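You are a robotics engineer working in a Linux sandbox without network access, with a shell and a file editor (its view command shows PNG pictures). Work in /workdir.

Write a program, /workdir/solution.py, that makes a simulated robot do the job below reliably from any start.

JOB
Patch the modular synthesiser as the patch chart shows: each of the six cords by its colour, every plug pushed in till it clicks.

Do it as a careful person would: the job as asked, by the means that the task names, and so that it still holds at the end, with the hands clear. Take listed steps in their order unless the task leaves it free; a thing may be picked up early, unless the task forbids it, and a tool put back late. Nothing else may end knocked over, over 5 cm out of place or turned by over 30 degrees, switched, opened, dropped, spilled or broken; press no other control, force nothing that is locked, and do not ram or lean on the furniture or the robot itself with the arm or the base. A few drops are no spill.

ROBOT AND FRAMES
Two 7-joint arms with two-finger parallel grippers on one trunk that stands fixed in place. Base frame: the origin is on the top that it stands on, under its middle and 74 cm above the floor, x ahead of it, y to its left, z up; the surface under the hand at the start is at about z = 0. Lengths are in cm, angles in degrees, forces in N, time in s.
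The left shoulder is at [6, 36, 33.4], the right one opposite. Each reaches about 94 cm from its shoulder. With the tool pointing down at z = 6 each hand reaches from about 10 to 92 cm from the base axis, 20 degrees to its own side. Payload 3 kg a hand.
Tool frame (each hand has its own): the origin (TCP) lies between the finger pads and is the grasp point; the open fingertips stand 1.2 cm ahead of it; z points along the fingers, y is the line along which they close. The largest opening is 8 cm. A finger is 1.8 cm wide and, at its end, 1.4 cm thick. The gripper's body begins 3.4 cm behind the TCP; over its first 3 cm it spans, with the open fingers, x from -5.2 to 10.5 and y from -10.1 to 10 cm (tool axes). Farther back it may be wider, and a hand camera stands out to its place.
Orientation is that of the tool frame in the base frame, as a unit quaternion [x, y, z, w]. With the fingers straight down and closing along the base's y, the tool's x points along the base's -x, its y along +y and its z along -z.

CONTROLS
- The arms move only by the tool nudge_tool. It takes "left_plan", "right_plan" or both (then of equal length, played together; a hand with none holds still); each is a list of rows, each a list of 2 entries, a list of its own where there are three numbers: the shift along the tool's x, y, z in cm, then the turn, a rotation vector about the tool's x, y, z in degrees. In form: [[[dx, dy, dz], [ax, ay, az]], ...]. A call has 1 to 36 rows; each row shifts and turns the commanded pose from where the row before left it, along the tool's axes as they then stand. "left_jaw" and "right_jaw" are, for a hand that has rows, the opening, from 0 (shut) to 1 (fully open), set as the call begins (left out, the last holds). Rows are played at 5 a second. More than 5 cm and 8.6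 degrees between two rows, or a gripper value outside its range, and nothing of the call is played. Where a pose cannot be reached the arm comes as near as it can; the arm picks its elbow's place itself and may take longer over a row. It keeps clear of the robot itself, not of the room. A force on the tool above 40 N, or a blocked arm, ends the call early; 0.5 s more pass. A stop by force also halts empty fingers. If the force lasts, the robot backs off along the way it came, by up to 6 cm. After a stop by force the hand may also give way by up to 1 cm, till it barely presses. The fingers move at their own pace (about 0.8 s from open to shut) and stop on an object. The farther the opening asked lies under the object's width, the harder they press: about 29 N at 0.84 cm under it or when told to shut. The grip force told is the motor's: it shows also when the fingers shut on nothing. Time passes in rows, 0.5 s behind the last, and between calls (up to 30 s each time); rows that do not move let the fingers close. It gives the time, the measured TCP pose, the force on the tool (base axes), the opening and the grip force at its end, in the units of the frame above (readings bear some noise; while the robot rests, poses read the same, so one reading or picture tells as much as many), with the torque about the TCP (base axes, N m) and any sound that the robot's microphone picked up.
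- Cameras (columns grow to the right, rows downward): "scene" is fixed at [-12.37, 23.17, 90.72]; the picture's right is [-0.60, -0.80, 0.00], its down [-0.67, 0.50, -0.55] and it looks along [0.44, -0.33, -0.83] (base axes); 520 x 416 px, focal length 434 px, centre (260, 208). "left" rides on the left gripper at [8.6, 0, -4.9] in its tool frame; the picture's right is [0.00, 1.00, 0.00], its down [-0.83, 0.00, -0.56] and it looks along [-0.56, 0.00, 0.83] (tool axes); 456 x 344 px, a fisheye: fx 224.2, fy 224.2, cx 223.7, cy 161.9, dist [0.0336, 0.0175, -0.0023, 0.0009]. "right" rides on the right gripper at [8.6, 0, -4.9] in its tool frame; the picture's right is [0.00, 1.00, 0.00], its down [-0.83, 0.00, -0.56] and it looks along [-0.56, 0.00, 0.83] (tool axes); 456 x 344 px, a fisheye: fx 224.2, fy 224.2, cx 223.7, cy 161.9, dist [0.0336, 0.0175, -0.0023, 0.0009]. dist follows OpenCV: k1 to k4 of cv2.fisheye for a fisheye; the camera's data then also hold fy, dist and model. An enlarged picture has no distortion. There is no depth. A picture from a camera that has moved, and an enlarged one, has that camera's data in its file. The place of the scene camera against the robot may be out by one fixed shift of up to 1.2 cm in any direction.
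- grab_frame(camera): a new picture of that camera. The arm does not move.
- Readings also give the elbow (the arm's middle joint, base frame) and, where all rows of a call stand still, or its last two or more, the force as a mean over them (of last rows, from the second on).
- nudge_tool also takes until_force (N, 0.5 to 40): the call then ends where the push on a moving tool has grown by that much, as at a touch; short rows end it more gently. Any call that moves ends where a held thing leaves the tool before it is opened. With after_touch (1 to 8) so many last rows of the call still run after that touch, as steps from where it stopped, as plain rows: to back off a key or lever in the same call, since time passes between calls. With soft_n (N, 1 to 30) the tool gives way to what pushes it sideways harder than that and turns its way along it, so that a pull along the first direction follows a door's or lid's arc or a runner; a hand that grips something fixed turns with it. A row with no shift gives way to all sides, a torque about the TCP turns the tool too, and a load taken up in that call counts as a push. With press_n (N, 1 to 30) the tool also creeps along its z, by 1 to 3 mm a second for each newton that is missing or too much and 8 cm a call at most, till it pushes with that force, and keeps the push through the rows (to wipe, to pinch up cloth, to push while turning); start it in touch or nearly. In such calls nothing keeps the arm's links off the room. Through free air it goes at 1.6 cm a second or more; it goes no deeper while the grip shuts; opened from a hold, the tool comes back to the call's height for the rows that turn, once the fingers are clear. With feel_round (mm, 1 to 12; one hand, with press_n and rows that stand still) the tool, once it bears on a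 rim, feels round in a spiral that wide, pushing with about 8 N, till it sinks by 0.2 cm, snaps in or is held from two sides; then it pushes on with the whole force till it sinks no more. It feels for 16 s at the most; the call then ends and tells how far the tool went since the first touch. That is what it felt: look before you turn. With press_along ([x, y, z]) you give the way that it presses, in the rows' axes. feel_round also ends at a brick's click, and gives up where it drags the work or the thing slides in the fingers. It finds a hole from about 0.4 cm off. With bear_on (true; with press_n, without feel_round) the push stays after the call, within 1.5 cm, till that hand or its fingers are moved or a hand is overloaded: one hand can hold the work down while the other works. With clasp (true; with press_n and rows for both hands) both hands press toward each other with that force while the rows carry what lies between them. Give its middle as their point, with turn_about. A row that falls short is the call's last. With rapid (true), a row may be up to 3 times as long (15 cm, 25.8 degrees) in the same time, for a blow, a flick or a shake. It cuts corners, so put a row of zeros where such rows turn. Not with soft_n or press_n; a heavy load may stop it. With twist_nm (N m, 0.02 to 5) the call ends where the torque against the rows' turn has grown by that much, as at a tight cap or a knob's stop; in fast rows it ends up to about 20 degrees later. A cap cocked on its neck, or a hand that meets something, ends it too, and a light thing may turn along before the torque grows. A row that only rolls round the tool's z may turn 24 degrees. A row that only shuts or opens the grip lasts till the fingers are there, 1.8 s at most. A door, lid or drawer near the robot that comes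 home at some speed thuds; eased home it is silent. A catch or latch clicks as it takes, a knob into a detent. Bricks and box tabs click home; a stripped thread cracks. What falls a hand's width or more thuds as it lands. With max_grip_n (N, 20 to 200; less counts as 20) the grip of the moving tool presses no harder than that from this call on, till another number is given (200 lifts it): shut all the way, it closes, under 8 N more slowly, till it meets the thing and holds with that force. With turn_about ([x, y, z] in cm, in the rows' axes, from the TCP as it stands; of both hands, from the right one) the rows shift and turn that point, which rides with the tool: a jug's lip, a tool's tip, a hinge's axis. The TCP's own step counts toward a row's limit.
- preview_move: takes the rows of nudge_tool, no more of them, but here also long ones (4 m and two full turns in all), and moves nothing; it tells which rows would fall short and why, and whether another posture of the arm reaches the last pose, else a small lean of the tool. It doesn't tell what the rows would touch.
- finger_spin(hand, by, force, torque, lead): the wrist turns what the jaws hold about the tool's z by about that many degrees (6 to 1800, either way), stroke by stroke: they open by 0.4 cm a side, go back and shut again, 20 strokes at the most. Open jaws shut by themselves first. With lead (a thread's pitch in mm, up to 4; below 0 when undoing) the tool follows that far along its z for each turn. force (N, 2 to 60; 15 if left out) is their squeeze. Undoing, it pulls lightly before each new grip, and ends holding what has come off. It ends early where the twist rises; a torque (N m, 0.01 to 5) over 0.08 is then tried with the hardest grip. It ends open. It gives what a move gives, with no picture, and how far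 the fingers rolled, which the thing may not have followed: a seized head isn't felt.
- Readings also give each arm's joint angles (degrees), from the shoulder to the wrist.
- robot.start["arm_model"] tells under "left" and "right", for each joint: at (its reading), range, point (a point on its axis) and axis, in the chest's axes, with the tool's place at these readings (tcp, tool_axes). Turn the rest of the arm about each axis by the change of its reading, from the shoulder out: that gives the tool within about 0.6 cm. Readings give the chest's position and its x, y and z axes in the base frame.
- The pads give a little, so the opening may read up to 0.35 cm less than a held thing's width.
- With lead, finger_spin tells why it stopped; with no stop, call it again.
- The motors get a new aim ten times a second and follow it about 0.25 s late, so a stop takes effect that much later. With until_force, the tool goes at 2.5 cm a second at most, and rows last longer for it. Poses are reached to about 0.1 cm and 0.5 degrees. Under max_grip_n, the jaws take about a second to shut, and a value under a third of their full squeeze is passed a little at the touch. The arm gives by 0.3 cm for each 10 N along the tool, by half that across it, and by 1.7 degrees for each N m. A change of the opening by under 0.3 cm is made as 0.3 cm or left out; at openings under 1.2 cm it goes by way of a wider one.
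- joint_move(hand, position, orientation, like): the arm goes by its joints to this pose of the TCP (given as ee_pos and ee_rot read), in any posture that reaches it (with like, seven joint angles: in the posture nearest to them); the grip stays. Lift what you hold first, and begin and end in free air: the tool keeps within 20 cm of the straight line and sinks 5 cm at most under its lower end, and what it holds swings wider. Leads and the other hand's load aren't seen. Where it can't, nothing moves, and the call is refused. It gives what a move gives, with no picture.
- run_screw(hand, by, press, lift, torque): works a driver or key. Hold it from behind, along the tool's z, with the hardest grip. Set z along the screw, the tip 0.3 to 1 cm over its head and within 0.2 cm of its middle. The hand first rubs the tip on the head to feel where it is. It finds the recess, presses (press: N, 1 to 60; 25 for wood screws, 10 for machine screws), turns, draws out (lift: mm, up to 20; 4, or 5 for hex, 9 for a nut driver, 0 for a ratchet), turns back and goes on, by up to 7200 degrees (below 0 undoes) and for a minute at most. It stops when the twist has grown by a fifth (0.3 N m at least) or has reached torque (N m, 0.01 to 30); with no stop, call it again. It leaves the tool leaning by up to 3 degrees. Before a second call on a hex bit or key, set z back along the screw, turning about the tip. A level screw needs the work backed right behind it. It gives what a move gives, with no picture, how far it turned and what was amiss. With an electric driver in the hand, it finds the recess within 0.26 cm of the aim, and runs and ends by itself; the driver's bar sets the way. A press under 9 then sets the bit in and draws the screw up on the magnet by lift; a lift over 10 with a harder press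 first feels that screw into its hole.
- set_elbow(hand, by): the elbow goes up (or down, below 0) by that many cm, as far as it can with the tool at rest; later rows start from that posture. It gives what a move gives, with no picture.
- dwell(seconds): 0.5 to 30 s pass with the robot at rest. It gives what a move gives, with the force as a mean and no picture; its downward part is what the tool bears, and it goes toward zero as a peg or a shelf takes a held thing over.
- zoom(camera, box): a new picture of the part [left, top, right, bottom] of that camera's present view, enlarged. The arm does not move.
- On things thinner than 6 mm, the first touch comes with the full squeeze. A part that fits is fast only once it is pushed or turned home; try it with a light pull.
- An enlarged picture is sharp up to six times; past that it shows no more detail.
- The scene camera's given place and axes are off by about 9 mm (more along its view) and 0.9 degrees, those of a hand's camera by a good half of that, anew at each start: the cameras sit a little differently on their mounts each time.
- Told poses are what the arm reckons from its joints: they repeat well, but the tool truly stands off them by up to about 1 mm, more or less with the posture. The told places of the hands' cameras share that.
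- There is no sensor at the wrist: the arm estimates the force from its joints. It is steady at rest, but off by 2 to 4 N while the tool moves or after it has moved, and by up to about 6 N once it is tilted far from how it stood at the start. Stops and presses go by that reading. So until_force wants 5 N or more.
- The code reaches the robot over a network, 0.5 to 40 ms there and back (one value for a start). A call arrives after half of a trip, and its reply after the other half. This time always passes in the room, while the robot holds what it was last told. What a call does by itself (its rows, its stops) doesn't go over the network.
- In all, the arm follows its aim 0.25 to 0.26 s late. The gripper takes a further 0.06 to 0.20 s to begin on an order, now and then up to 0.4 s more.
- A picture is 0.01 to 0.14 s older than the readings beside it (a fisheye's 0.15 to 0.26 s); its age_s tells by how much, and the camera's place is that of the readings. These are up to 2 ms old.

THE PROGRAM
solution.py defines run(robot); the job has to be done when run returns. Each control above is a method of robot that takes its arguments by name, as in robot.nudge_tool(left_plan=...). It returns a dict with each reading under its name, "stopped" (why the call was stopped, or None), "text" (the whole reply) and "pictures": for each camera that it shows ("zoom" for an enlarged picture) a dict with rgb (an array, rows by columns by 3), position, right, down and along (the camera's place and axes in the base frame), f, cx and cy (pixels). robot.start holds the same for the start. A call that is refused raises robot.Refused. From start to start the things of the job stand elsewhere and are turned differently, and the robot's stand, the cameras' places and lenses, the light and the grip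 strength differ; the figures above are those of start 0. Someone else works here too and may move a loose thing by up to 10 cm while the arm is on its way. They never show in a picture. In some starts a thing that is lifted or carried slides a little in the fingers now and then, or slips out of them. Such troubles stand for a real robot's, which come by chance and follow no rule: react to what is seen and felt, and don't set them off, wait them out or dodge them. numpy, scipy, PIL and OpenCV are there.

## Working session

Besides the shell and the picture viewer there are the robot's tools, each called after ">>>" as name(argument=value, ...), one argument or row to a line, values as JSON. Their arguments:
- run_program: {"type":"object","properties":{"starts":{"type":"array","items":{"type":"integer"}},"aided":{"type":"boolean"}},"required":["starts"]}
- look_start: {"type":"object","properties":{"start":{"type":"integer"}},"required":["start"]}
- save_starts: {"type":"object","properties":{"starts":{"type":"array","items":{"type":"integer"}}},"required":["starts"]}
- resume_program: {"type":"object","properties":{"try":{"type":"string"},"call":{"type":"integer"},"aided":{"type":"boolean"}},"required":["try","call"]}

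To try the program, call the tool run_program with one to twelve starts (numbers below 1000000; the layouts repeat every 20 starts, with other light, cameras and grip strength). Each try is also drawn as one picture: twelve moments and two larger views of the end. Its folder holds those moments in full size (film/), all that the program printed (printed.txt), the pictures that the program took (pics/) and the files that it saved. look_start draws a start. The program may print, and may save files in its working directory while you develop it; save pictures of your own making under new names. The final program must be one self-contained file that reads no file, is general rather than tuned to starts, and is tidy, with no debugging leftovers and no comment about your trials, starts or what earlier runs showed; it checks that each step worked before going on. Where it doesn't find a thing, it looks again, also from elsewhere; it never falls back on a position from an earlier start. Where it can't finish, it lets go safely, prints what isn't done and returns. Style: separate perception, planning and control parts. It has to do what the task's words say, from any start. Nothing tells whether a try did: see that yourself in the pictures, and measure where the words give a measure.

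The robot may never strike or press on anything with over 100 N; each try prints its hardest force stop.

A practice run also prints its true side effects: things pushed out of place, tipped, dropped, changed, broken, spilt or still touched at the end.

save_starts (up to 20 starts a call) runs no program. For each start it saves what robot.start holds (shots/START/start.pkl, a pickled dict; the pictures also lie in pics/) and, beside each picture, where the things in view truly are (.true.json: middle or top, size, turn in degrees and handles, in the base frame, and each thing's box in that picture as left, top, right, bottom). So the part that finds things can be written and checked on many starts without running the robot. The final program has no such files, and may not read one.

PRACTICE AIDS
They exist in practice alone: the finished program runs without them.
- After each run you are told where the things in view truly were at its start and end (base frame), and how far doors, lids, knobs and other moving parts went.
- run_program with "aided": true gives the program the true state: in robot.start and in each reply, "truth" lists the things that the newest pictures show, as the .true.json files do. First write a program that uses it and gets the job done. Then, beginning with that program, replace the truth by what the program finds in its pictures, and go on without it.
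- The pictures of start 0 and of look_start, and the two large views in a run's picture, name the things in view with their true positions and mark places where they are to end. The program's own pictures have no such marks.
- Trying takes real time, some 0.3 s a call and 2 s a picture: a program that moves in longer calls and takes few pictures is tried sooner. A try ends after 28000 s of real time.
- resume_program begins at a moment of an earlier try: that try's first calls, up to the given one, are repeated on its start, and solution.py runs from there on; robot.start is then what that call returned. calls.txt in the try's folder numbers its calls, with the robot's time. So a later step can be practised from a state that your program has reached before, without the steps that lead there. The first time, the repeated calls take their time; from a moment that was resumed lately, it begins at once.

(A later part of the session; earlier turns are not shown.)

```bash
cd /workdir; cat dev/src/20_see.py
```

```text
# ======================================================================================
# Perception
# ======================================================================================


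def told_pose(picture):
    return frame(np.asarray(picture["position"], float), picture["along"], np.asarray(picture["right"], float))


class View:
    """A picture with its camera model."""

    def __init__(self, picture, pose=None, cast=0.0):
        self.picture, self.rgb, self.cast = picture, np.asarray(picture["rgb"]), cast
        self.pose = told_pose(picture) if pose is None else pose
        self.eye = origin(self.pose)
        self.focal = np.array([picture["f"], picture.get("fy", picture["f"])])
        self.centre = np.array([picture["cx"], picture["cy"]]) - 0.5
        self.distortion = picture["dist"] if picture.get("model") == "fisheye" else None

    def placed(self, pose):
        """The same picture with the camera taken to stand elsewhere."""
        return View(self.picture, pose, self.cast)

    def project(self, points):
        local = (points - self.eye) @ self.pose[:3, :3]
        if self.distortion is None:
            return self.centre + self.focal * local[..., :2] / np.maximum(local[..., 2:], 1e-3)
        angle = np.arctan2(length(local[..., :2]), local[..., 2])[..., None]
        bent = angle * np.polyval(np.r_[self.distortion[::-1], 1], angle ** 2)
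        return self.centre + self.focal * bent * unit(local[..., :2])

    def sample(self, image, points):
        """An image's values where points show in it; NaN outside."""
        return sample_pixels(image, self.project(points))


def sample_pixels(image, pixels):
    flat = np.clip(pixels.reshape(-1, 2), -10, 5000).astype(np.float32)
    padded = np.pad(flat, ((0, 1024 - len(flat) % 1024), (0, 0))).reshape(-1, 1024, 2)
    values = cv2.remap(np.asarray(image, np.float32), padded, None, cv2.INTER_LINEAR, borderValue=(np.nan,) * 4)
    return values.reshape((-1,) + image.shape[2:])[:len(flat)].reshape(pixels.shape[:-1] + image.shape[2:])


def plane(pose, xs, ys):
    """A raster of points in the xy plane of a pose."""
    x, y = np.meshgrid(xs, ys, indexing="ij")
    return carry(pose, np.stack([x, y, np.zeros_like(x)], -1))


def chroma(rgb):
    """Two colour coordinates that don't change with brightness; a colour cast only shifts them."""
    red, green, blue = np.moveaxis(np.log(np.asarray(rgb, np.float32) + 12), -1, 0)
    return np.stack([(red - green) / 2 ** 0.5, (red + green - 2 * blue) / 6 ** 0.5], -1)


def likeness(views, points, colours):
    """For each row of points, the best correlation of a view's colours there with the given ones."""
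    wanted = chroma(colours) - chroma(colours).mean(0)
    scores = []
    for view, image in views:
        seen = view.sample(image, points)
        known = np.isfinite(seen)
        seen = np.nan_to_num(seen)
        seen = (seen - seen.sum(-2, keepdims=True) / np.maximum(known.sum(-2, keepdims=True), 1)) * known
        spread = np.sqrt(((seen ** 2).sum((-1, -2)) + 0.01 * len(wanted)) * (wanted ** 2).sum())
        scores.append((seen * wanted).sum((-1, -2)) / spread)
    return np.max(scores, 0)


def find_pattern(views, points, colours, stand, xs, ys):
    """Where a flat colour pattern stands on the table, and how well it fits; `stand` lifts and tilts it."""
    images = [(view, chroma(cv2.GaussianBlur(view.rgb, (0, 0), 0.8))) for view in views]
    places = np.stack(grid(xs, ys, np.arange(-32, 33, 4.0)), 1)
    for size in (1.0, 0.4, 0.15, 0):
        poses = shift(places[:, 0], places[:, 1]) @ turn("z", places[:, 2]) @ stand
        scores = np.concatenate([likeness(images, carry(part, points), colours)
                                 for part in np.array_split(poses, len(poses) // 4000 + 1)])
        places = places[scores.argmax()] + size * np.stack(grid(*[np.linspace(-1.5, 1.5, 7)] * 3), 1) * [1, 1, 2]
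    return poses[scores.argmax()], scores.max()


def find_panel(views):
    """The panel's rough pose from the colours of its modules."""
    module, side, x = grid(np.arange(6), (-2.6, 2.6), (-6.9, -3.0, 3.0, 6.9))
    points = np.stack([x, MODULE_MIDDLES[module] + side, 0 * x], 1)
    colours = np.array(MODULE_COLOURS)[module]
    rim_x, rim_module = grid((-11.5, 11.5), np.arange(1, 5))
    rim = np.stack([rim_x, MODULE_MIDDLES[rim_module], np.full(len(rim_x), -PANEL_HEIGHT)], 1)
    pose, score = find_pattern(views, np.r_[points, rim], np.r_[colours, [(200, 170, 120)] * len(rim)],
                               shift(z=PANEL_HEIGHT), np.arange(15, 55, 1.5), np.arange(-45, 45, 1.5))
    log('panel', origin(pose), heading(pose[:3, 0]), score)  #DBG
    return pose if score > 0.75 else None


def chart_patches():
    """Points on the chart's module headers, its legend and the bare paper, with their colours."""
    points, colours = [], []
    for middle, colour in zip(MODULE_MIDDLES[1:5], MODULE_COLOURS[1:5]):
        points += [(CHART_HEADER + up, middle + side, 0) for side in (-2.9, 0, 2.9) for up in (-0.6, 0.6)]
        colours += [colour] * 6
    for row, colour in enumerate(CORD_COLOURS.values()):
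        points += [(LEGEND_TOP - row * LEGEND_STEP + up, LEGEND_SIDE + side, 0) for side in (-2.8, 2.8) for up in (-0.4, 0.4)]
        colours += [colour] * 4
    bare = [(x, y, 0) for x in (2, 7, 12, 28) for y in (-18, -9, 0, 10)]
    return np.array(points + bare, float), np.array(colours + [(220, 220, 220)] * len(bare))


def find_chart(views):
    """The chart's rough pose."""
    pose, score = find_pattern(views, *chart_patches(), turn("y", -CHART_SLOPE),
                               np.arange(36, 72, 1.0), np.arange(-50, 50, 1.5))
    log('chart', origin(pose), heading(pose[:3, 0]), score)  #DBG
    return pose if score > 0.6 else None


def disc(radius, cell):
    """A smoothing kernel in the shape of a disc."""
    span = np.arange(-int(radius / cell) - 1, int(radius / cell) + 2) * cell
    kernel = np.clip((radius - np.hypot(*np.meshgrid(span, span))) / cell + 0.5, 0, 1)
    return (kernel / kernel.sum()).astype(np.float32)


def peak(image):
    """The place of an image's highest value, finer than a pixel; None if it lies on the border."""
    row, column = np.unravel_index(np.argmax(image), image.shape)
    if not (0 < row < image.shape[0] - 1 and 0 < column < image.shape[1] - 1):
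        return None
    lines = np.array([image[row - 1:row + 2, column], image[row, column - 1:column + 2]])
    return np.array([row, column]) + (lines[:, 0] - lines[:, 2]) / (2 * lines @ [1, -2, 1] - 1e-9)


def hole_map(view, points, cell):
    """How much each point of a raster looks like the dark mouth of a jack."""
    light = np.log(view.sample(view.rgb.max(2), points) + 15)
    unseen = ndimage.maximum_filter(np.isnan(light), int(0.9 / cell))
    light = np.nan_to_num(light, nan=4.0)
    mouth = cv2.filter2D(light, -1, disc(0.9 * HOLE_RADIUS, cell))
    reach = 1.7 * HOLE_RADIUS / cell
    blurred = cv2.GaussianBlur(light, (0, 0), 0.08 / cell)
    ring = [ndimage.shift(blurred, reach * np.array([np.cos(a), np.sin(a)]), order=0, mode="nearest")
            for a in np.arange(12) * np.pi / 6]
    return np.where(unseen, 0, np.min(ring, 0) - mouth), np.where(unseen, -9, -mouth)


def align_jacks(view, panel):
    """Where on the panel's plane the jacks seem to lie in a view whose camera is only roughly known."""
    cell, xs, ys = 0.08, np.arange(-12, 6, 0.08), np.arange(-26, 26, 0.08)
    holes = ndimage.maximum_filter(hole_map(view, plane(panel, xs, ys), cell)[0].clip(0, 0.5), 7)
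    holes = cv2.GaussianBlur(holes, (0, 0), 1.5)
    x, y, yaw, scale = grid(np.arange(-3, 3.1, 0.25), np.arange(-3, 3.1, 0.25), np.arange(-4, 4.1, 1), (0.96, 0.98, 1, 1.02, 1.04))
    points = carry(shift(x, y) @ turn("z", yaw), JACK_POINTS) * scale[:, None, None]
    scores = np.nan_to_num(sample_pixels(holes, (points[..., 1::-1] - [ys[0], xs[0]]) / cell)).sum(1)
    return points[scores.argmax()]


def find_holes(view, panel, guesses, reach):
    """The pixel of the jack mouth near each guess (panel frame), or NaN where none shows."""
    cell = 0.025
    span = np.arange(-reach - 0.6, reach + 0.6, cell)
    inner = np.abs(span) <= reach
    pixels = np.full((len(guesses), 2), np.nan)
    for k, guess in enumerate(guesses):
        holes, darkness = hole_map(view, plane(panel @ at(guess), span, span), cell)
        holes, darkness = holes[inner][:, inner], darkness[inner][:, inner]
        if holes.max() > 0.2:
            place = peak(np.where(ndimage.maximum_filter(holes, 7) == holes.max(), darkness, -9))
            if place is not None:
                pixels[k] = view.project(carry(panel @ at(guess), np.r_[span[inner][0] + place * cell, 0]))
    return pixels


def hole_misses(view, panel, pixels):
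    """How far, in cm across the line of sight, the jacks stand from the pixels where they were found."""
    points = carry(panel, JACK_POINTS)
    misses = (view.project(points) - pixels) / view.focal * length(points - view.eye)[:, None]
    return misses[np.isfinite(misses[:, 0])]


def refine_panel(view, panel, jack, taken):
    """The panel's pose, shifted to fit the open jacks round the given one; also whether that one shows."""
    wanted = np.array([name not in taken and length(JACKS[name] - JACKS[jack]) < 8 for name in JACKS])
    pixels = np.full((len(JACKS), 2), np.nan)
    pixels[wanted] = find_holes(view, panel, JACK_POINTS[wanted], 0.35)

    def misses(numbers):
        return np.r_[hole_misses(view, panel @ at(numbers), pixels).ravel() / 0.015, numbers / 0.3]

    numbers = optimize.least_squares(misses, np.zeros(3), loss="soft_l1", x_scale=0.1).x
    agree = length(hole_misses(view, panel @ at(numbers), pixels)) < 0.05
    names = [name for name, pixel in zip(JACKS, pixels) if np.isfinite(pixel[0])]
    log('   holes', numbers.round(3).tolist(), dict(zip(names, (10 * length(hole_misses(view, panel @ at(numbers), pixels))).round(2).tolist())))  #DBG
    return panel @ at(numbers), jack in np.array(names)[agree]


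def calibrate(views, panel):
    """From views of the jacks by one hand: the camera's correction and the panel's pose; None if they disagree."""
    guesses, reach, numbers = [align_jacks(view, panel) for view in views], 0.5, np.zeros(9)

    def unpack(numbers):
        correction = tweak(numbers)
        return [view.placed(view.pose @ correction) for view in views], panel @ shift(*numbers[6:8]) @ turn("z", numbers[8])

    def misses(numbers, found):
        placed, pose = unpack(numbers)
        return np.concatenate([hole_misses(view, pose, pixels).ravel() for view, pixels in zip(placed, found)])

    for scale in (0.1, 0.02):
        placed, pose = unpack(numbers)
        found = [find_holes(view, pose, guess, reach) for view, guess in zip(placed, guesses)]
        numbers = optimize.least_squares(lambda n: np.r_[misses(n, found), n[:6] * 0.01], numbers,
                                         loss="cauchy", f_scale=scale, x_scale=0.1).x
        guesses, reach = [JACK_POINTS] * len(views), 0.25
    rest = length(misses(numbers, found).reshape(-1, 2))
    log('calibrate', numbers.round(3).tolist(), len(rest), np.percentile(rest, [50, 90]) * 10, origin(unpack(numbers)[1]))  #DBG
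    return (tweak(numbers), unpack(numbers)[1]) if (rest < 0.08).sum() >= 5 * len(views) else None


def refine_chart(view, chart):
    """The chart's pose that best lays its colour patches on a close view."""
    points, colours = chart_patches()
    for blur in (5, 2):
        image = [(view, chroma(cv2.GaussianBlur(view.rgb, (0, 0), blur)))]

        def misfit(numbers):
            slid = numbers * [1, 1, 1, 2, 2, 2]
            return 1e-3 * numbers[3:5] @ numbers[3:5] - likeness(image, carry(chart @ tweak(slid), points), colours)

        start = np.r_[np.zeros((1, 6)), np.eye(6) * blur / 4]
        fit = optimize.minimize(misfit, np.zeros(6), method="Nelder-Mead", options=dict(initial_simplex=start, xatol=0.02))
        chart = chart @ tweak(fit.x * [1, 1, 1, 2, 2, 2])
    return chart, -fit.fun


def read_chart(view, chart):
    """The two jacks that the chart's diagram marks in each colour; None if it can't be read."""
    cell = 0.08
    span = np.arange(-0.96, 1, cell)
    legend = [np.nanmedian(chroma(view.sample(view.rgb, plane(
        chart @ shift(LEGEND_TOP - row * LEGEND_STEP, LEGEND_SIDE), (-0.3, 0, 0.3), (-2.9, -2.7, 2.7, 2.9)))), (0, 1))
        for row in range(len(CORD_COLOURS))]
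    paper = np.nanmedian(chroma(view.sample(view.rgb, plane(chart, (14, 19, 23), np.arange(-19, 19)))), (0, 1))
    legend = np.array(legend) - paper
    patch = {colour: [] for colour in CORD_COLOURS}
    for name, (row, side, _) in JACKS.items():
        tint = chroma(view.sample(view.rgb, plane(chart @ shift(CHART_ROWS[row], side), span, span))) - paper
        shares = tint @ legend.T / (legend ** 2).sum(1)
        kinds = np.where(shares.max(2) > 0.4, (unit(tint) @ unit(legend).T).argmax(2), -1)
        cover = [cv2.filter2D((kinds == k).astype(np.float32), -1, disc(0.4, cell))[5:-5, 5:-5].max() for k in range(len(legend))]
        if max(cover) > 0.75:
            patch[list(CORD_COLOURS)[np.argmax(cover)]].append(name)
        log('  dot', name, np.array(cover)) if 0.5 < max(cover) < 0.9 else 0  #DBG
    return patch if all(len(names) == 2 for names in patch.values()) else None


def colour_cast(view, points):
    """How the camera tints things, judged by the wood at the given points of the table."""
    seen = chroma(view.sample(view.rgb, points)).reshape(-1, 2) - chroma(WOOD)
    seen = seen[length(seen) < 0.3]
    return np.median(seen, 0) if len(seen) > 50 else np.zeros(2)


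def stretch_distance(points, ends):
    """How far points lie from the line between two ends."""
    first, last = np.array(ends, np.float32)
    share = np.clip((points - first) @ (last - first) / length(last - first) ** 2, 0, 1)
    return length(points - first - share[..., None] * (last - first))


def tint(view, colour):
    """For each pixel, how surely it has a cord's colour, from 0 to 1."""
    rgb = cv2.GaussianBlur(view.rgb, (0, 0), 0.8)
    seen = chroma(rgb) - view.cast
    others = [paint for name, paint in CORD_PAINTS.items() if name != colour] + [BACKGROUND]
    rival = np.min([stretch_distance(seen, paint) for paint in others], 0)
    return np.clip(0.5 + 6 * (rival - stretch_distance(seen, CORD_PAINTS[colour])), 0, 1) * (rgb.max(2) > 22)


def plug_template():
    """Points round a lying plug (plug frame) and how much each should have the plug's colour."""
    parts = [(np.linspace(-2.6, -0.2, 7), (-0.42, 0, 0.42), 1.0), ((-3.1, -3.5, -3.9, -4.4), (0,), 0.3),
             (np.linspace(-2.6, -0.2, 5), (-0.95, 0.95), -0.5), ((0.35, 0.7, 1.1), (-0.4, 0, 0.4), -0.6),
             ((-3.3, -3.8), (-0.62, 0.62), -0.2)]
    points, weights = [], []
    for zs, ys, weight in parts:
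        z, y = grid(zs, ys)
        points.append(np.stack([0 * z, y, z], 1))
        weights.append(np.full(len(z), weight / len(z)))
    return np.concatenate(points), np.concatenate(weights)


def find_plugs(view, image, points):
    """Poses of up to two plugs lying at raster points, best first; `image` is the view's tint for their colour."""
    ring = 0.35 * np.array([(0, 0, 0), (1, 0, 0), (-1, 0, 0), (0, 1, 0), (0, -1, 0)])
    points = points[view.sample(image, points[:, None] + ring).mean(1) > 0.65]
    points = points[::len(points) // 1500 + 1]
    if not len(points):
        return at(points)
    template, weights = plug_template()
    lying = turn("z", np.arange(0, 360, 7.5)) @ LYING @ shift(z=BARREL_LENGTH / 2)
    scores = np.nan_to_num(view.sample(image, points[:, None, None] + carry(lying, template))) @ weights
    plugs = []
    while scores.max() > 0.8 and len(plugs) < 2:
        place, way = np.unravel_index(scores.argmax(), scores.shape)
        plugs.append(at(points[place]) @ lying[way])
        log('   plug', origin(plugs[-1]), heading(plugs[-1][:3, 2]).round(), scores.max().round(2))  #DBG
        local = carry(inverse(plugs[-1]), points)
        scores[(abs(local[:, 1]) < 1.0) & (abs(local[:, 2] + 2) < 3.2)] = 0
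    return np.reshape(plugs, (-1, 4, 4))


def find_cord(view, image, points):
    """Poses along a thin cord lying at raster points, each with its z axis along the cord."""
    points = points[view.sample(image, points) > 0.55]
    if len(points) < 30:
        return np.zeros((0, 4, 4))
    tree, poses = cKDTree(points), []
    for point in points[np.unique(np.floor(points[:, :2] / 1.5), axis=0, return_index=True)[1]]:
        near = points[tree.query_ball_point(point, 1.6)]
        spreads, axes = np.linalg.eigh(np.cov(near[:, :2].T)) if len(near) > 8 else (np.zeros(2), None)
        if spreads[1] > 0.55 and spreads[0] < 0.06:
            poses.append(frame(near.mean(0), np.r_[axes[:, 1], 0], UP))
    return np.reshape(poses, (-1, 4, 4))


def find_marks(view, image, points, width):
    """The raster points that lie amid a patch of the colour of at least that width."""
    points = points[view.sample(image, points) > 0.55]
    ring = carry(turn("z", np.arange(0, 360, 45)), (width / 2, 0, 0))
    return at(points[(view.sample(image, points[:, None] + ring) > 0.5).all(1)])


# Poses of what shows of a cord: its plugs, straight pieces, all points on it, and the points on its barrels and pins.
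Seen = namedtuple("Seen", "plugs pieces marks blobs")
UNSEEN = Seen(*np.zeros((4, 0, 4, 4)))


def look_for_cord(view, colour, points):
    """What a view shows of a cord at raster points that lie as high as a plug's axis."""
    image, low = tint(view, colour), points - (BARREL_RADIUS - CORD_RADIUS) * UP
    plugs = find_plugs(view, image, points)
    pins = (plugs[:, None] @ shift(z=np.array([0.3, 0.7, 1.1]))).reshape(-1, 4, 4)
    return Seen(plugs, find_cord(view, image, low), find_marks(view, image, low, 0.12),
                np.concatenate([find_marks(view, image, points, 0.6), pins]))


def cord_under_fingers(view, tool, opening):
    """Whether a cord shows where the open fingers are to come down."""
    x, y, side = grid(np.linspace(-0.9, 0.9, 7), opening / 2 + np.linspace(-0.25, 1.25, 8), (-1, 1))
    points = carry(tool, np.stack([x, side * y, 0 * x + 1.1], 1))
    return any((view.sample(tint(view, colour), points) > 0.6).mean() > 0.04 for colour in CORD_COLOURS)


def inspect_jack(view, panel, jack, colour):
    """How much of the place over a jack has a plug's colour, and whether the jack's hole and bare nut show."""
    barrel = np.stack(grid((-0.3, 0.3), (-0.3, 0.3), np.linspace(0.4, 3, 7)), 1)
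    nut = carry(turn("z", np.arange(0, 360, 30)), (0.42, 0, 0))
    cover, nut_cover = (np.nan_to_num(view.sample(tint(view, colour), carry(panel, JACKS[jack] + points))).mean()
                        for points in (barrel, nut))
    inspect_jack.last = nut_cover  #DBG
    return cover, nut_cover < 0.4 and np.isfinite(find_holes(view, panel, JACKS[jack][None], 0.25)).all()


def plug_outline(plug, eye):
    """Points on the outline of a plug's barrel and sleeve as seen from an eye, and the outward direction at each."""
    x, y, z = carry(inverse(plug), eye)
    facing, half = np.arctan2(y, x), np.arccos(min(BARREL_RADIUS / np.hypot(x, y), 1))
    hidden = max(z + BARREL_LENGTH, 0) / np.hypot(x, y) * BARREL_RADIUS
    depths = np.r_[np.linspace(0.1, BARREL_LENGTH - 0.12, 16), BARREL_LENGTH + np.linspace(0.15, SLEEVE_LENGTH - 0.1, 6)]
    depths = depths[(depths < BARREL_LENGTH) | (depths > BARREL_LENGTH + max(hidden, 0.5 * abs(z) / np.hypot(x, y)))]
    angle, depth = grid(facing + half * np.array([-1, 1]), depths)
    along = np.tile(UP, (len(angle), 1))
    for end, face_shows in ((0.0, z > 0), (BARREL_LENGTH, z < -BARREL_LENGTH)):
        arc = np.linspace(-1.25, 1.25, 14) if end == 0 else np.r_[np.linspace(-1.3, -0.7, 6), np.linspace(0.7, 1.3, 6)]
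        rim = facing + np.pi * face_shows + arc
        angle, depth = np.r_[angle, rim], np.r_[depth, np.full(len(rim), end)]
        along = np.r_[along, np.stack([-np.sin(rim), np.cos(rim), 0 * rim], 1)]
    radius = np.where(depth > BARREL_LENGTH, np.interp(depth - BARREL_LENGTH, (0, SLEEVE_LENGTH), SLEEVE_RADII), BARREL_RADIUS)
    points = np.stack([radius * np.cos(angle), radius * np.sin(angle), -depth], 1)
    outward = unit(np.cross(along, points - (x, y, z)))
    return points, outward * np.sign((outward * (points + UP * BARREL_LENGTH / 2)).sum(1))[:, None]


def behind_fingers(points, eye, opening):
    """Whether the fingers touch or hide points, all in the tool frame."""
    ray = points[:, None] + unit(eye - points)[:, None] * np.linspace(0, 4, 21)[:, None]
    return ((abs(ray[..., 0]) < 1.05) & (ray[..., 2] < 1.3) & (abs(ray[..., 1]) > opening / 2 - 0.06)).any(1)


def visible_outline(view, plug, opening):
    points, outward = plug_outline(plug, view.eye)
    keep = slice(None) if opening is None else ~behind_fingers(carry(plug, points), view.eye, opening)
    return points[keep], outward[keep]


def search_plug(views, colour, near):
    """The best pose for a plug near one that lies flat, though it may lean on its pin; None if its outline shows nowhere."""
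    images = [cv2.GaussianBlur(tint(view, colour), (0, 0), 2.5) for view in views]
    offsets = np.stack(grid(np.arange(-2.4, 2.5, 0.3), np.arange(-2.4, 2.5, 0.3), (0, 0.4)), 1)
    best, found = 0.4, None
    for way, pitch in zip(*grid(np.arange(-48, 49, 12), np.arange(0, 61, 12))):
        height = max(BARREL_RADIUS, PIN_RADIUS + PIN_LENGTH * np.sin(np.radians(pitch)))
        plug = at(origin(near) * [0, 0, -1] + height * UP) @ near @ turn("x", way) @ turn("y", -pitch)
        scores = -0.02 * length(offsets) - pitch / 1500
        for view, image in zip(views, images):
            points, outward = plug_outline(plug, view.eye)
            inside, outside = (view.sample(image, carry(plug, points + step * outward) + offsets[:, None]) for step in (-0.25, 0.3))
            scores = scores + np.nan_to_num(inside - outside).mean(1) / len(views)
        if scores.max() > best:
            best, found = scores.max(), at(offsets[scores.argmax()]) @ plug
    search_plug.last = best  #DBG
    return found


def match_outline(views, images, plug, spread, opening):
    """The change of a plug's pose, by random search, that best puts its colour inside its outline and not outside."""
    rng, numbers = np.random.default_rng(0), np.zeros(5)
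    for reach, band in ((1.3, 0.28), (0.6, 0.2), (0.3, 0.12)):
        tries = numbers + reach * spread * rng.normal(size=(1200, 5))
        poses = plug @ at(tries[:, :3]) @ spin(np.c_[tries[:, 3:], np.zeros(len(tries))])
        scores = -0.4 * ((tries / spread) ** 2).sum(1)
        for view, image in zip(views, images):
            points, outward = visible_outline(view, plug @ tweak(np.r_[numbers, 0]), opening)
            soft = cv2.GaussianBlur(image, (0, 0), 0.4 * band * view.focal[0] / length(origin(plug) - view.eye))
            inside, outside = (view.sample(soft, carry(poses, points + side * band * outward)) for side in (-0.8, 1))
            scores += np.nan_to_num(inside - outside).sum(1)
        numbers = tries[np.argsort(-scores)[:12]].mean(0)
    return numbers


def trace_outline(view, image, plug, reach, opening):
    """Outline points (plug frame), the pixels of the edges found near them, those edges' normals and weights."""
    points, outward = visible_outline(view, plug, opening)
    pixels = view.project(carry(plug, points))
    normals = unit(view.project(carry(plug, points + 0.01 * outward)) - pixels)
    scale = view.focal[0] / length(origin(plug) - view.eye)
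    band = max(6, int(0.3 * scale))
    steps = np.arange(-int(2 * reach * scale) - band - 4, int(2 * reach * scale) + band + 5) / 2
    lines = pixels[:, None] + normals[:, None] * steps[:, None]
    rgb = np.sqrt(sample_pixels(cv2.GaussianBlur(view.rgb.astype(np.float32), (0, 0), 1.0), lines))
    slope = np.nan_to_num(length(np.gradient(rgb, axis=1))) * 2
    share = ndimage.uniform_filter1d(np.nan_to_num(sample_pixels(image, lines)), band, axis=1)
    inside, outside = np.roll(share, band // 2 + 2, 1), np.roll(share, -band // 2 - 2, 1)
    crest = slope >= ndimage.maximum_filter1d(slope, 5, axis=1)
    merit = crest * np.sqrt(slope) * (0.15 + inside) * (1.15 - outside) * (1 - 0.4 * (steps / steps[-1]) ** 2)
    best = merit[:, band:-band].argmax(1) + band
    rows = np.arange(len(points))
    around = best[:, None] + np.arange(-3, 4)
    mass = np.maximum(slope[rows[:, None], around] - 0.6 * slope[rows, best][:, None], 0) + 1e-9
    found = pixels + normals * ((mass * steps[around]).sum(1) / mass.sum(1))[:, None]
    return points, found, normals / scale, np.clip(merit[rows, best] / 0.4, 0, 1) ** 2


def fit_plug(views, colour, plug, spread, opening=None, foreign=()):
    """The plug's pose that best explains its outline, and the share of the outline that agrees.

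    `spread` tells how far each of the five numbers of the pose may be off. With an `opening` all is in the frame of
    the tool that holds the plug. The views numbered in `foreign` share an unknown small shift of their camera.
    """
    images = [tint(view, colour).astype(np.float32) for view in views]
    numbers = np.r_[match_outline(views, images, plug, np.array(spread), opening), 0, 0, 0]
    log('   rough', numbers[:5])  #DBG
    spread = np.r_[spread, 0.1, 0.1, 0.1]

    def unpack(numbers):
        placed = [view.placed(view.pose @ at(numbers[5:])) if k in foreign else view for k, view in enumerate(views)]
        return placed, plug @ tweak(np.r_[numbers[:5], 0])

    def misses(numbers, traces):
        placed, pose = unpack(numbers)
        return np.concatenate([((view.project(carry(pose, points)) - found) * normals).sum(1)
                               for view, (points, found, normals, _) in zip(placed, traces)])

    for reach in np.geomspace(0.22, 0.08, 4):
        placed, pose = unpack(numbers)
        traces = [trace_outline(view, image, pose, reach, opening) for view, image in zip(placed, images)]
        weights = np.concatenate([trace[3] for trace in traces])
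        for _ in range(4):
            now = misses(numbers, traces)
            slopes = np.stack([misses(numbers + 1e-3 * step, traces) - now for step in np.eye(8)], 1) / 1e-3
            trust = weights / (1 + (now / (0.45 * reach)) ** 2) ** 2 / (0.4 * reach) ** 2
            normal = slopes.T @ (slopes * trust[:, None]) + np.diag(spread ** -2.0)
            numbers = numbers - np.linalg.solve(normal, slopes.T @ (trust * now) + numbers / spread ** 2)
    good = (abs(misses(numbers, traces)) < 0.055) & (weights > 0.3)
    fit_plug.last = (unpack(numbers), traces, good)  #DBG
    log('   fit', numbers, 'good', good.mean().round(2), len(good), 'sd', np.sqrt(np.diag(np.linalg.inv(normal)))[:5])  #DBG
    return unpack(numbers)[1], good.mean() if len(good) else 0.0
```

```bash
cd /workdir; sed -n 262,278p dev/src/50_task.py; cat dev/t2.py; cat dev/ed.py
```

```text
        is_cord = grasp.part == "cord"
        first, thing = self.sight(colour, hand, grasp.thing, is_cord)
        self.rig.move(hand, thing @ grasp.hold @ shift(z=-3.5), opening=grasp.opening)
        second, thing = self.sight(colour, hand, thing, is_cord)
        if is_cord:
            return thing, thing @ grasp.hold
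        plug, share = fit_plug([first, second], colour, thing, (0.25, 0.35, 0.4, 6, 8))
        plug = plug if share > LEAST_SHARE else thing
        along = (0, 0, min(carry(grasp.hold, (0, 0, 0.8))[2], -0.4))
        level = frame(carry(plug, along), plug[:3, 2] * [1, 1, 0], UP) @ at(np.negative(along))
        tool = lifted(level, BARREL_RADIUS) @ grasp.hold
        rise = level[2, 3] - BARREL_RADIUS
        rise = max(rise * (rise > 0.2), 0.2 * cord_under_fingers(second, tool, grasp.opening))
        log('  pick', colour, hand, origin(plug), 'pitch', np.degrees(np.arcsin(plug[2, 2])).round(1), 'rise', round(rise, 2), 'share', round(share, 2), 'vs planned', origin(plug) - origin(grasp.thing), true_plug(self.rig, colour, plug))  #DBG
        return plug, shift(z=rise) @ tool

    def pick(self, colour, grasp, chain):
import sys;sys.path.insert(0,'/workdir/dev')
import os,sol,mock,time,json,glob,pickle,numpy as np,traceback
from sol import *
VERB=int(sys.argv[1])
def lg(*a):
    s=' '.join(map(str,a))
    if VERB>1 and not s.startswith('   shot') or VERB==1 and not s.startswith(('   t=','   shot','  p','  h','  o','  aim','  known','  RES','   holes')): print(s)
    if s.startswith('   NOWAY') and os.environ.get('STOP'): print(s); pickle.dump((job.world.boxes,a,n),open('/workdir/tmp/noway.pkl','wb')); sys.exit()
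sol.log=lg
L=pickle.load(open('/workdir/dev/layouts.pkl','rb'))
def truth(n):
    P={c:[] for c in CORD_COLOURS}; panel=L[n][0]
    for f in glob.glob(f'/workdir/shots/{n}/pics/*.true.json'):
        t=json.load(open(f)); T=t['things'] if isinstance(t,dict) else t
        for x in T:
            if x['name'].endswith('patch plug'):
                c=x['name'].split()[0]; p=np.array(x['centre']); a=np.radians(x['yaw']+90); d=np.array([np.cos(a),np.sin(a),0])
                if d@(origin(panel)-p)*0+d[1]*(origin(panel)[1]-p[1])<0: d=-d
                q=frame(p+1.4*d,d,UP)
                if all(length(origin(q)-origin(o))>1 for o in P[c]): P[c].append(q)
    return P
PATCH={'red':['KEYS PITCH','OSCILLATOR PITCH'],'yellow':['KEYS GATE','ENVELOPE GATE'],'blue':['OSCILLATOR TRIANGLE','FILTER INPUT'],'green':['WOBBLE SINE','FILTER SWEEP'],'orange':['FILTER OUT','AMPLIFIER INPUT'],'purple':['ENVELOPE OUT','AMPLIFIER LEVEL']}
for n in map(int,sys.argv[2:]):
    panel,chart=L[n]; P=truth(n); R=mock.Mock(sol,n); cur={}
    for c,(x,y) in dict(red=(-18,27),yellow=(-5,28),blue=(9,29),green=(-16,-27),orange=(-6,-28),purple=(7,-27)).items():
        if not P[c]: P[c]=[frame(carry(panel,(x+d,y,-4.4)),(0,-np.sign(y),0),UP) for d in (-2,2)]
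    sol.find_panel=lambda v:panel; sol.find_chart=lambda v:chart; sol.calibrate=lambda v,p:(np.eye(4),p)
    sol.refine_chart=lambda v,c:(c,1); sol.read_chart=lambda v,c:PATCH; sol.tint=lambda v,c:c
    sol.find_plugs=lambda v,c,pts:[p for p in P[c] if len(pts) and length(pts-origin(p)).min()<1.5]
    sol.fit_plug=lambda v,c,p,*a,**k:(p,1.); sol.refine_panel=lambda v,p,j,t:(p,True)
    sol.cord_under_fingers=lambda *a:False; sol.pickle=type('x',(),dict(dump=staticmethod(lambda *a:0)))
    def U(p): # U-shaped cord behind a pair of plugs
        a=p[0]; b=p[1] if len(p)>1 else a@shift(y=4*(1 if (a@shift(y=4))[0,3]<a[0,3] else -1))
        C=[lifted(q@shift(z=-z),.2) for q in (a,b) for z in np.arange(6,17,1.5)]
        return C+[lifted(between(a,b,.5)@shift(z=-18.5)@turn('x',90),.2)]
    C={c:U(P[c]) for c in P}
    sol.find_cord=lambda v,c,pts:[p for p in C[c] if len(pts) and length(pts-origin(p)).min()<1]
    def lfc(v,c,pts):
        A=lambda l:np.reshape(l,(-1,4,4)); pl=sol.find_plugs(v,c,pts); pc=sol.find_cord(v,c,pts)
        bl=[p@shift(y=y,z=-z) for p in pl for z in np.arange(.3,2.5,.3) for y in (-.3,.3)]
        return Seen(A(pl),A(pc),A(bl+[p@shift(z=z) for p in pc for z in (-.5,0,.5)]),A(bl))
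    sol.look_for_cord=lfc; sol.inspect_jack=lambda *a:(1,False)
    job=Job(R); costs=[]
    job.report=lambda w,m:(last.__setitem__(0,f'{w}: {m}'),VERB and print('MISHAP',w,m))
    def pk(colour,grasp,chain):
        R.held=dict(cord=.3,sleeve=.6,barrel=1.08)[grasp.part]; return Job.pick(job,colour,grasp,chain)
    def ho(colour,plan,grip,anchor):
        costs.append(f'{plan.pick.hand[0]}{plan.pick.cost:.0f}/{plan.insertion.cost:.0f}/{plan.cost:.0f}'); R.held=1.08
        P[colour][:]=[plan.landing] if plan.landing is not None else []; C[colour]=[]
        return Job.hand_over(job,colour,plan,grip,anchor)
    def lay(colour,st,anchor):
        hand,grasp=job.held
        costs.append(f"({hand[0]}{grasp.part[0]}{np.degrees(np.arcsin(abs(grasp.hold[2,1])))/30:.0f}:{st.cost:.0f})")
        Job.lay(job,colour,st,anchor); R.held=1.08
        a,b=origin(st.poses[0]),origin(st.poses[-1]); q=st.poses[-1]@squared_up(inverse(grasp.hold))
        P[colour][:]=[frame(np.r_[a[:2],.6],(a-b)*[1,1,0],UP) if grasp.part=='cord' else q]; C[colour]=[]
    def rec(colour): costs.append('['+''.join(w[0] for w in last[0].split()[3:])+']'); last[0]=''; Job.recover(job,colour)
    def unp(colour): costs.append('UNPLUG'); Job.unplug(job,colour)
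    last=['']; sol.print=lambda s:last.__setitem__(0,s)
    job.lay=lay; job.hand_over=ho; job.pick=pk; job.recover=rec; job.unplug=unp; R.held=1.08
    t=time.time()
    try:
        job.survey()
        for c in job.order():
            job.connect(c,6); costs.append('|')
        job.inspect(); job.withdraw()
    except Mishap as e: print('survey',e)
    print(n,origin(panel)[1].round(),' '.join(costs),job.undone(),'sim',round(R.t),'cpu',round(time.time()-t),flush=True)
B,S,P,C,T=['/workdir/dev/src/'+x for x in ('10_base.py','20_see.py','30_plan.py','40_ctrl.py','50_task.py')]
def sub(f,a,b,n=1):
    s=open(f).read(); assert a in s,(f,a); open(f,'w').write(s.replace(a,b) if n==0 else s.replace(a,b,n))
def cut(f,a,b,new):
    "replace from marker a up to (not including) marker b"
    s=open(f).read(); i=s.index(a); j=s.index(b,i+1) if b else len(s); open(f,'w').write(s[:i]+new+s[j:])
```

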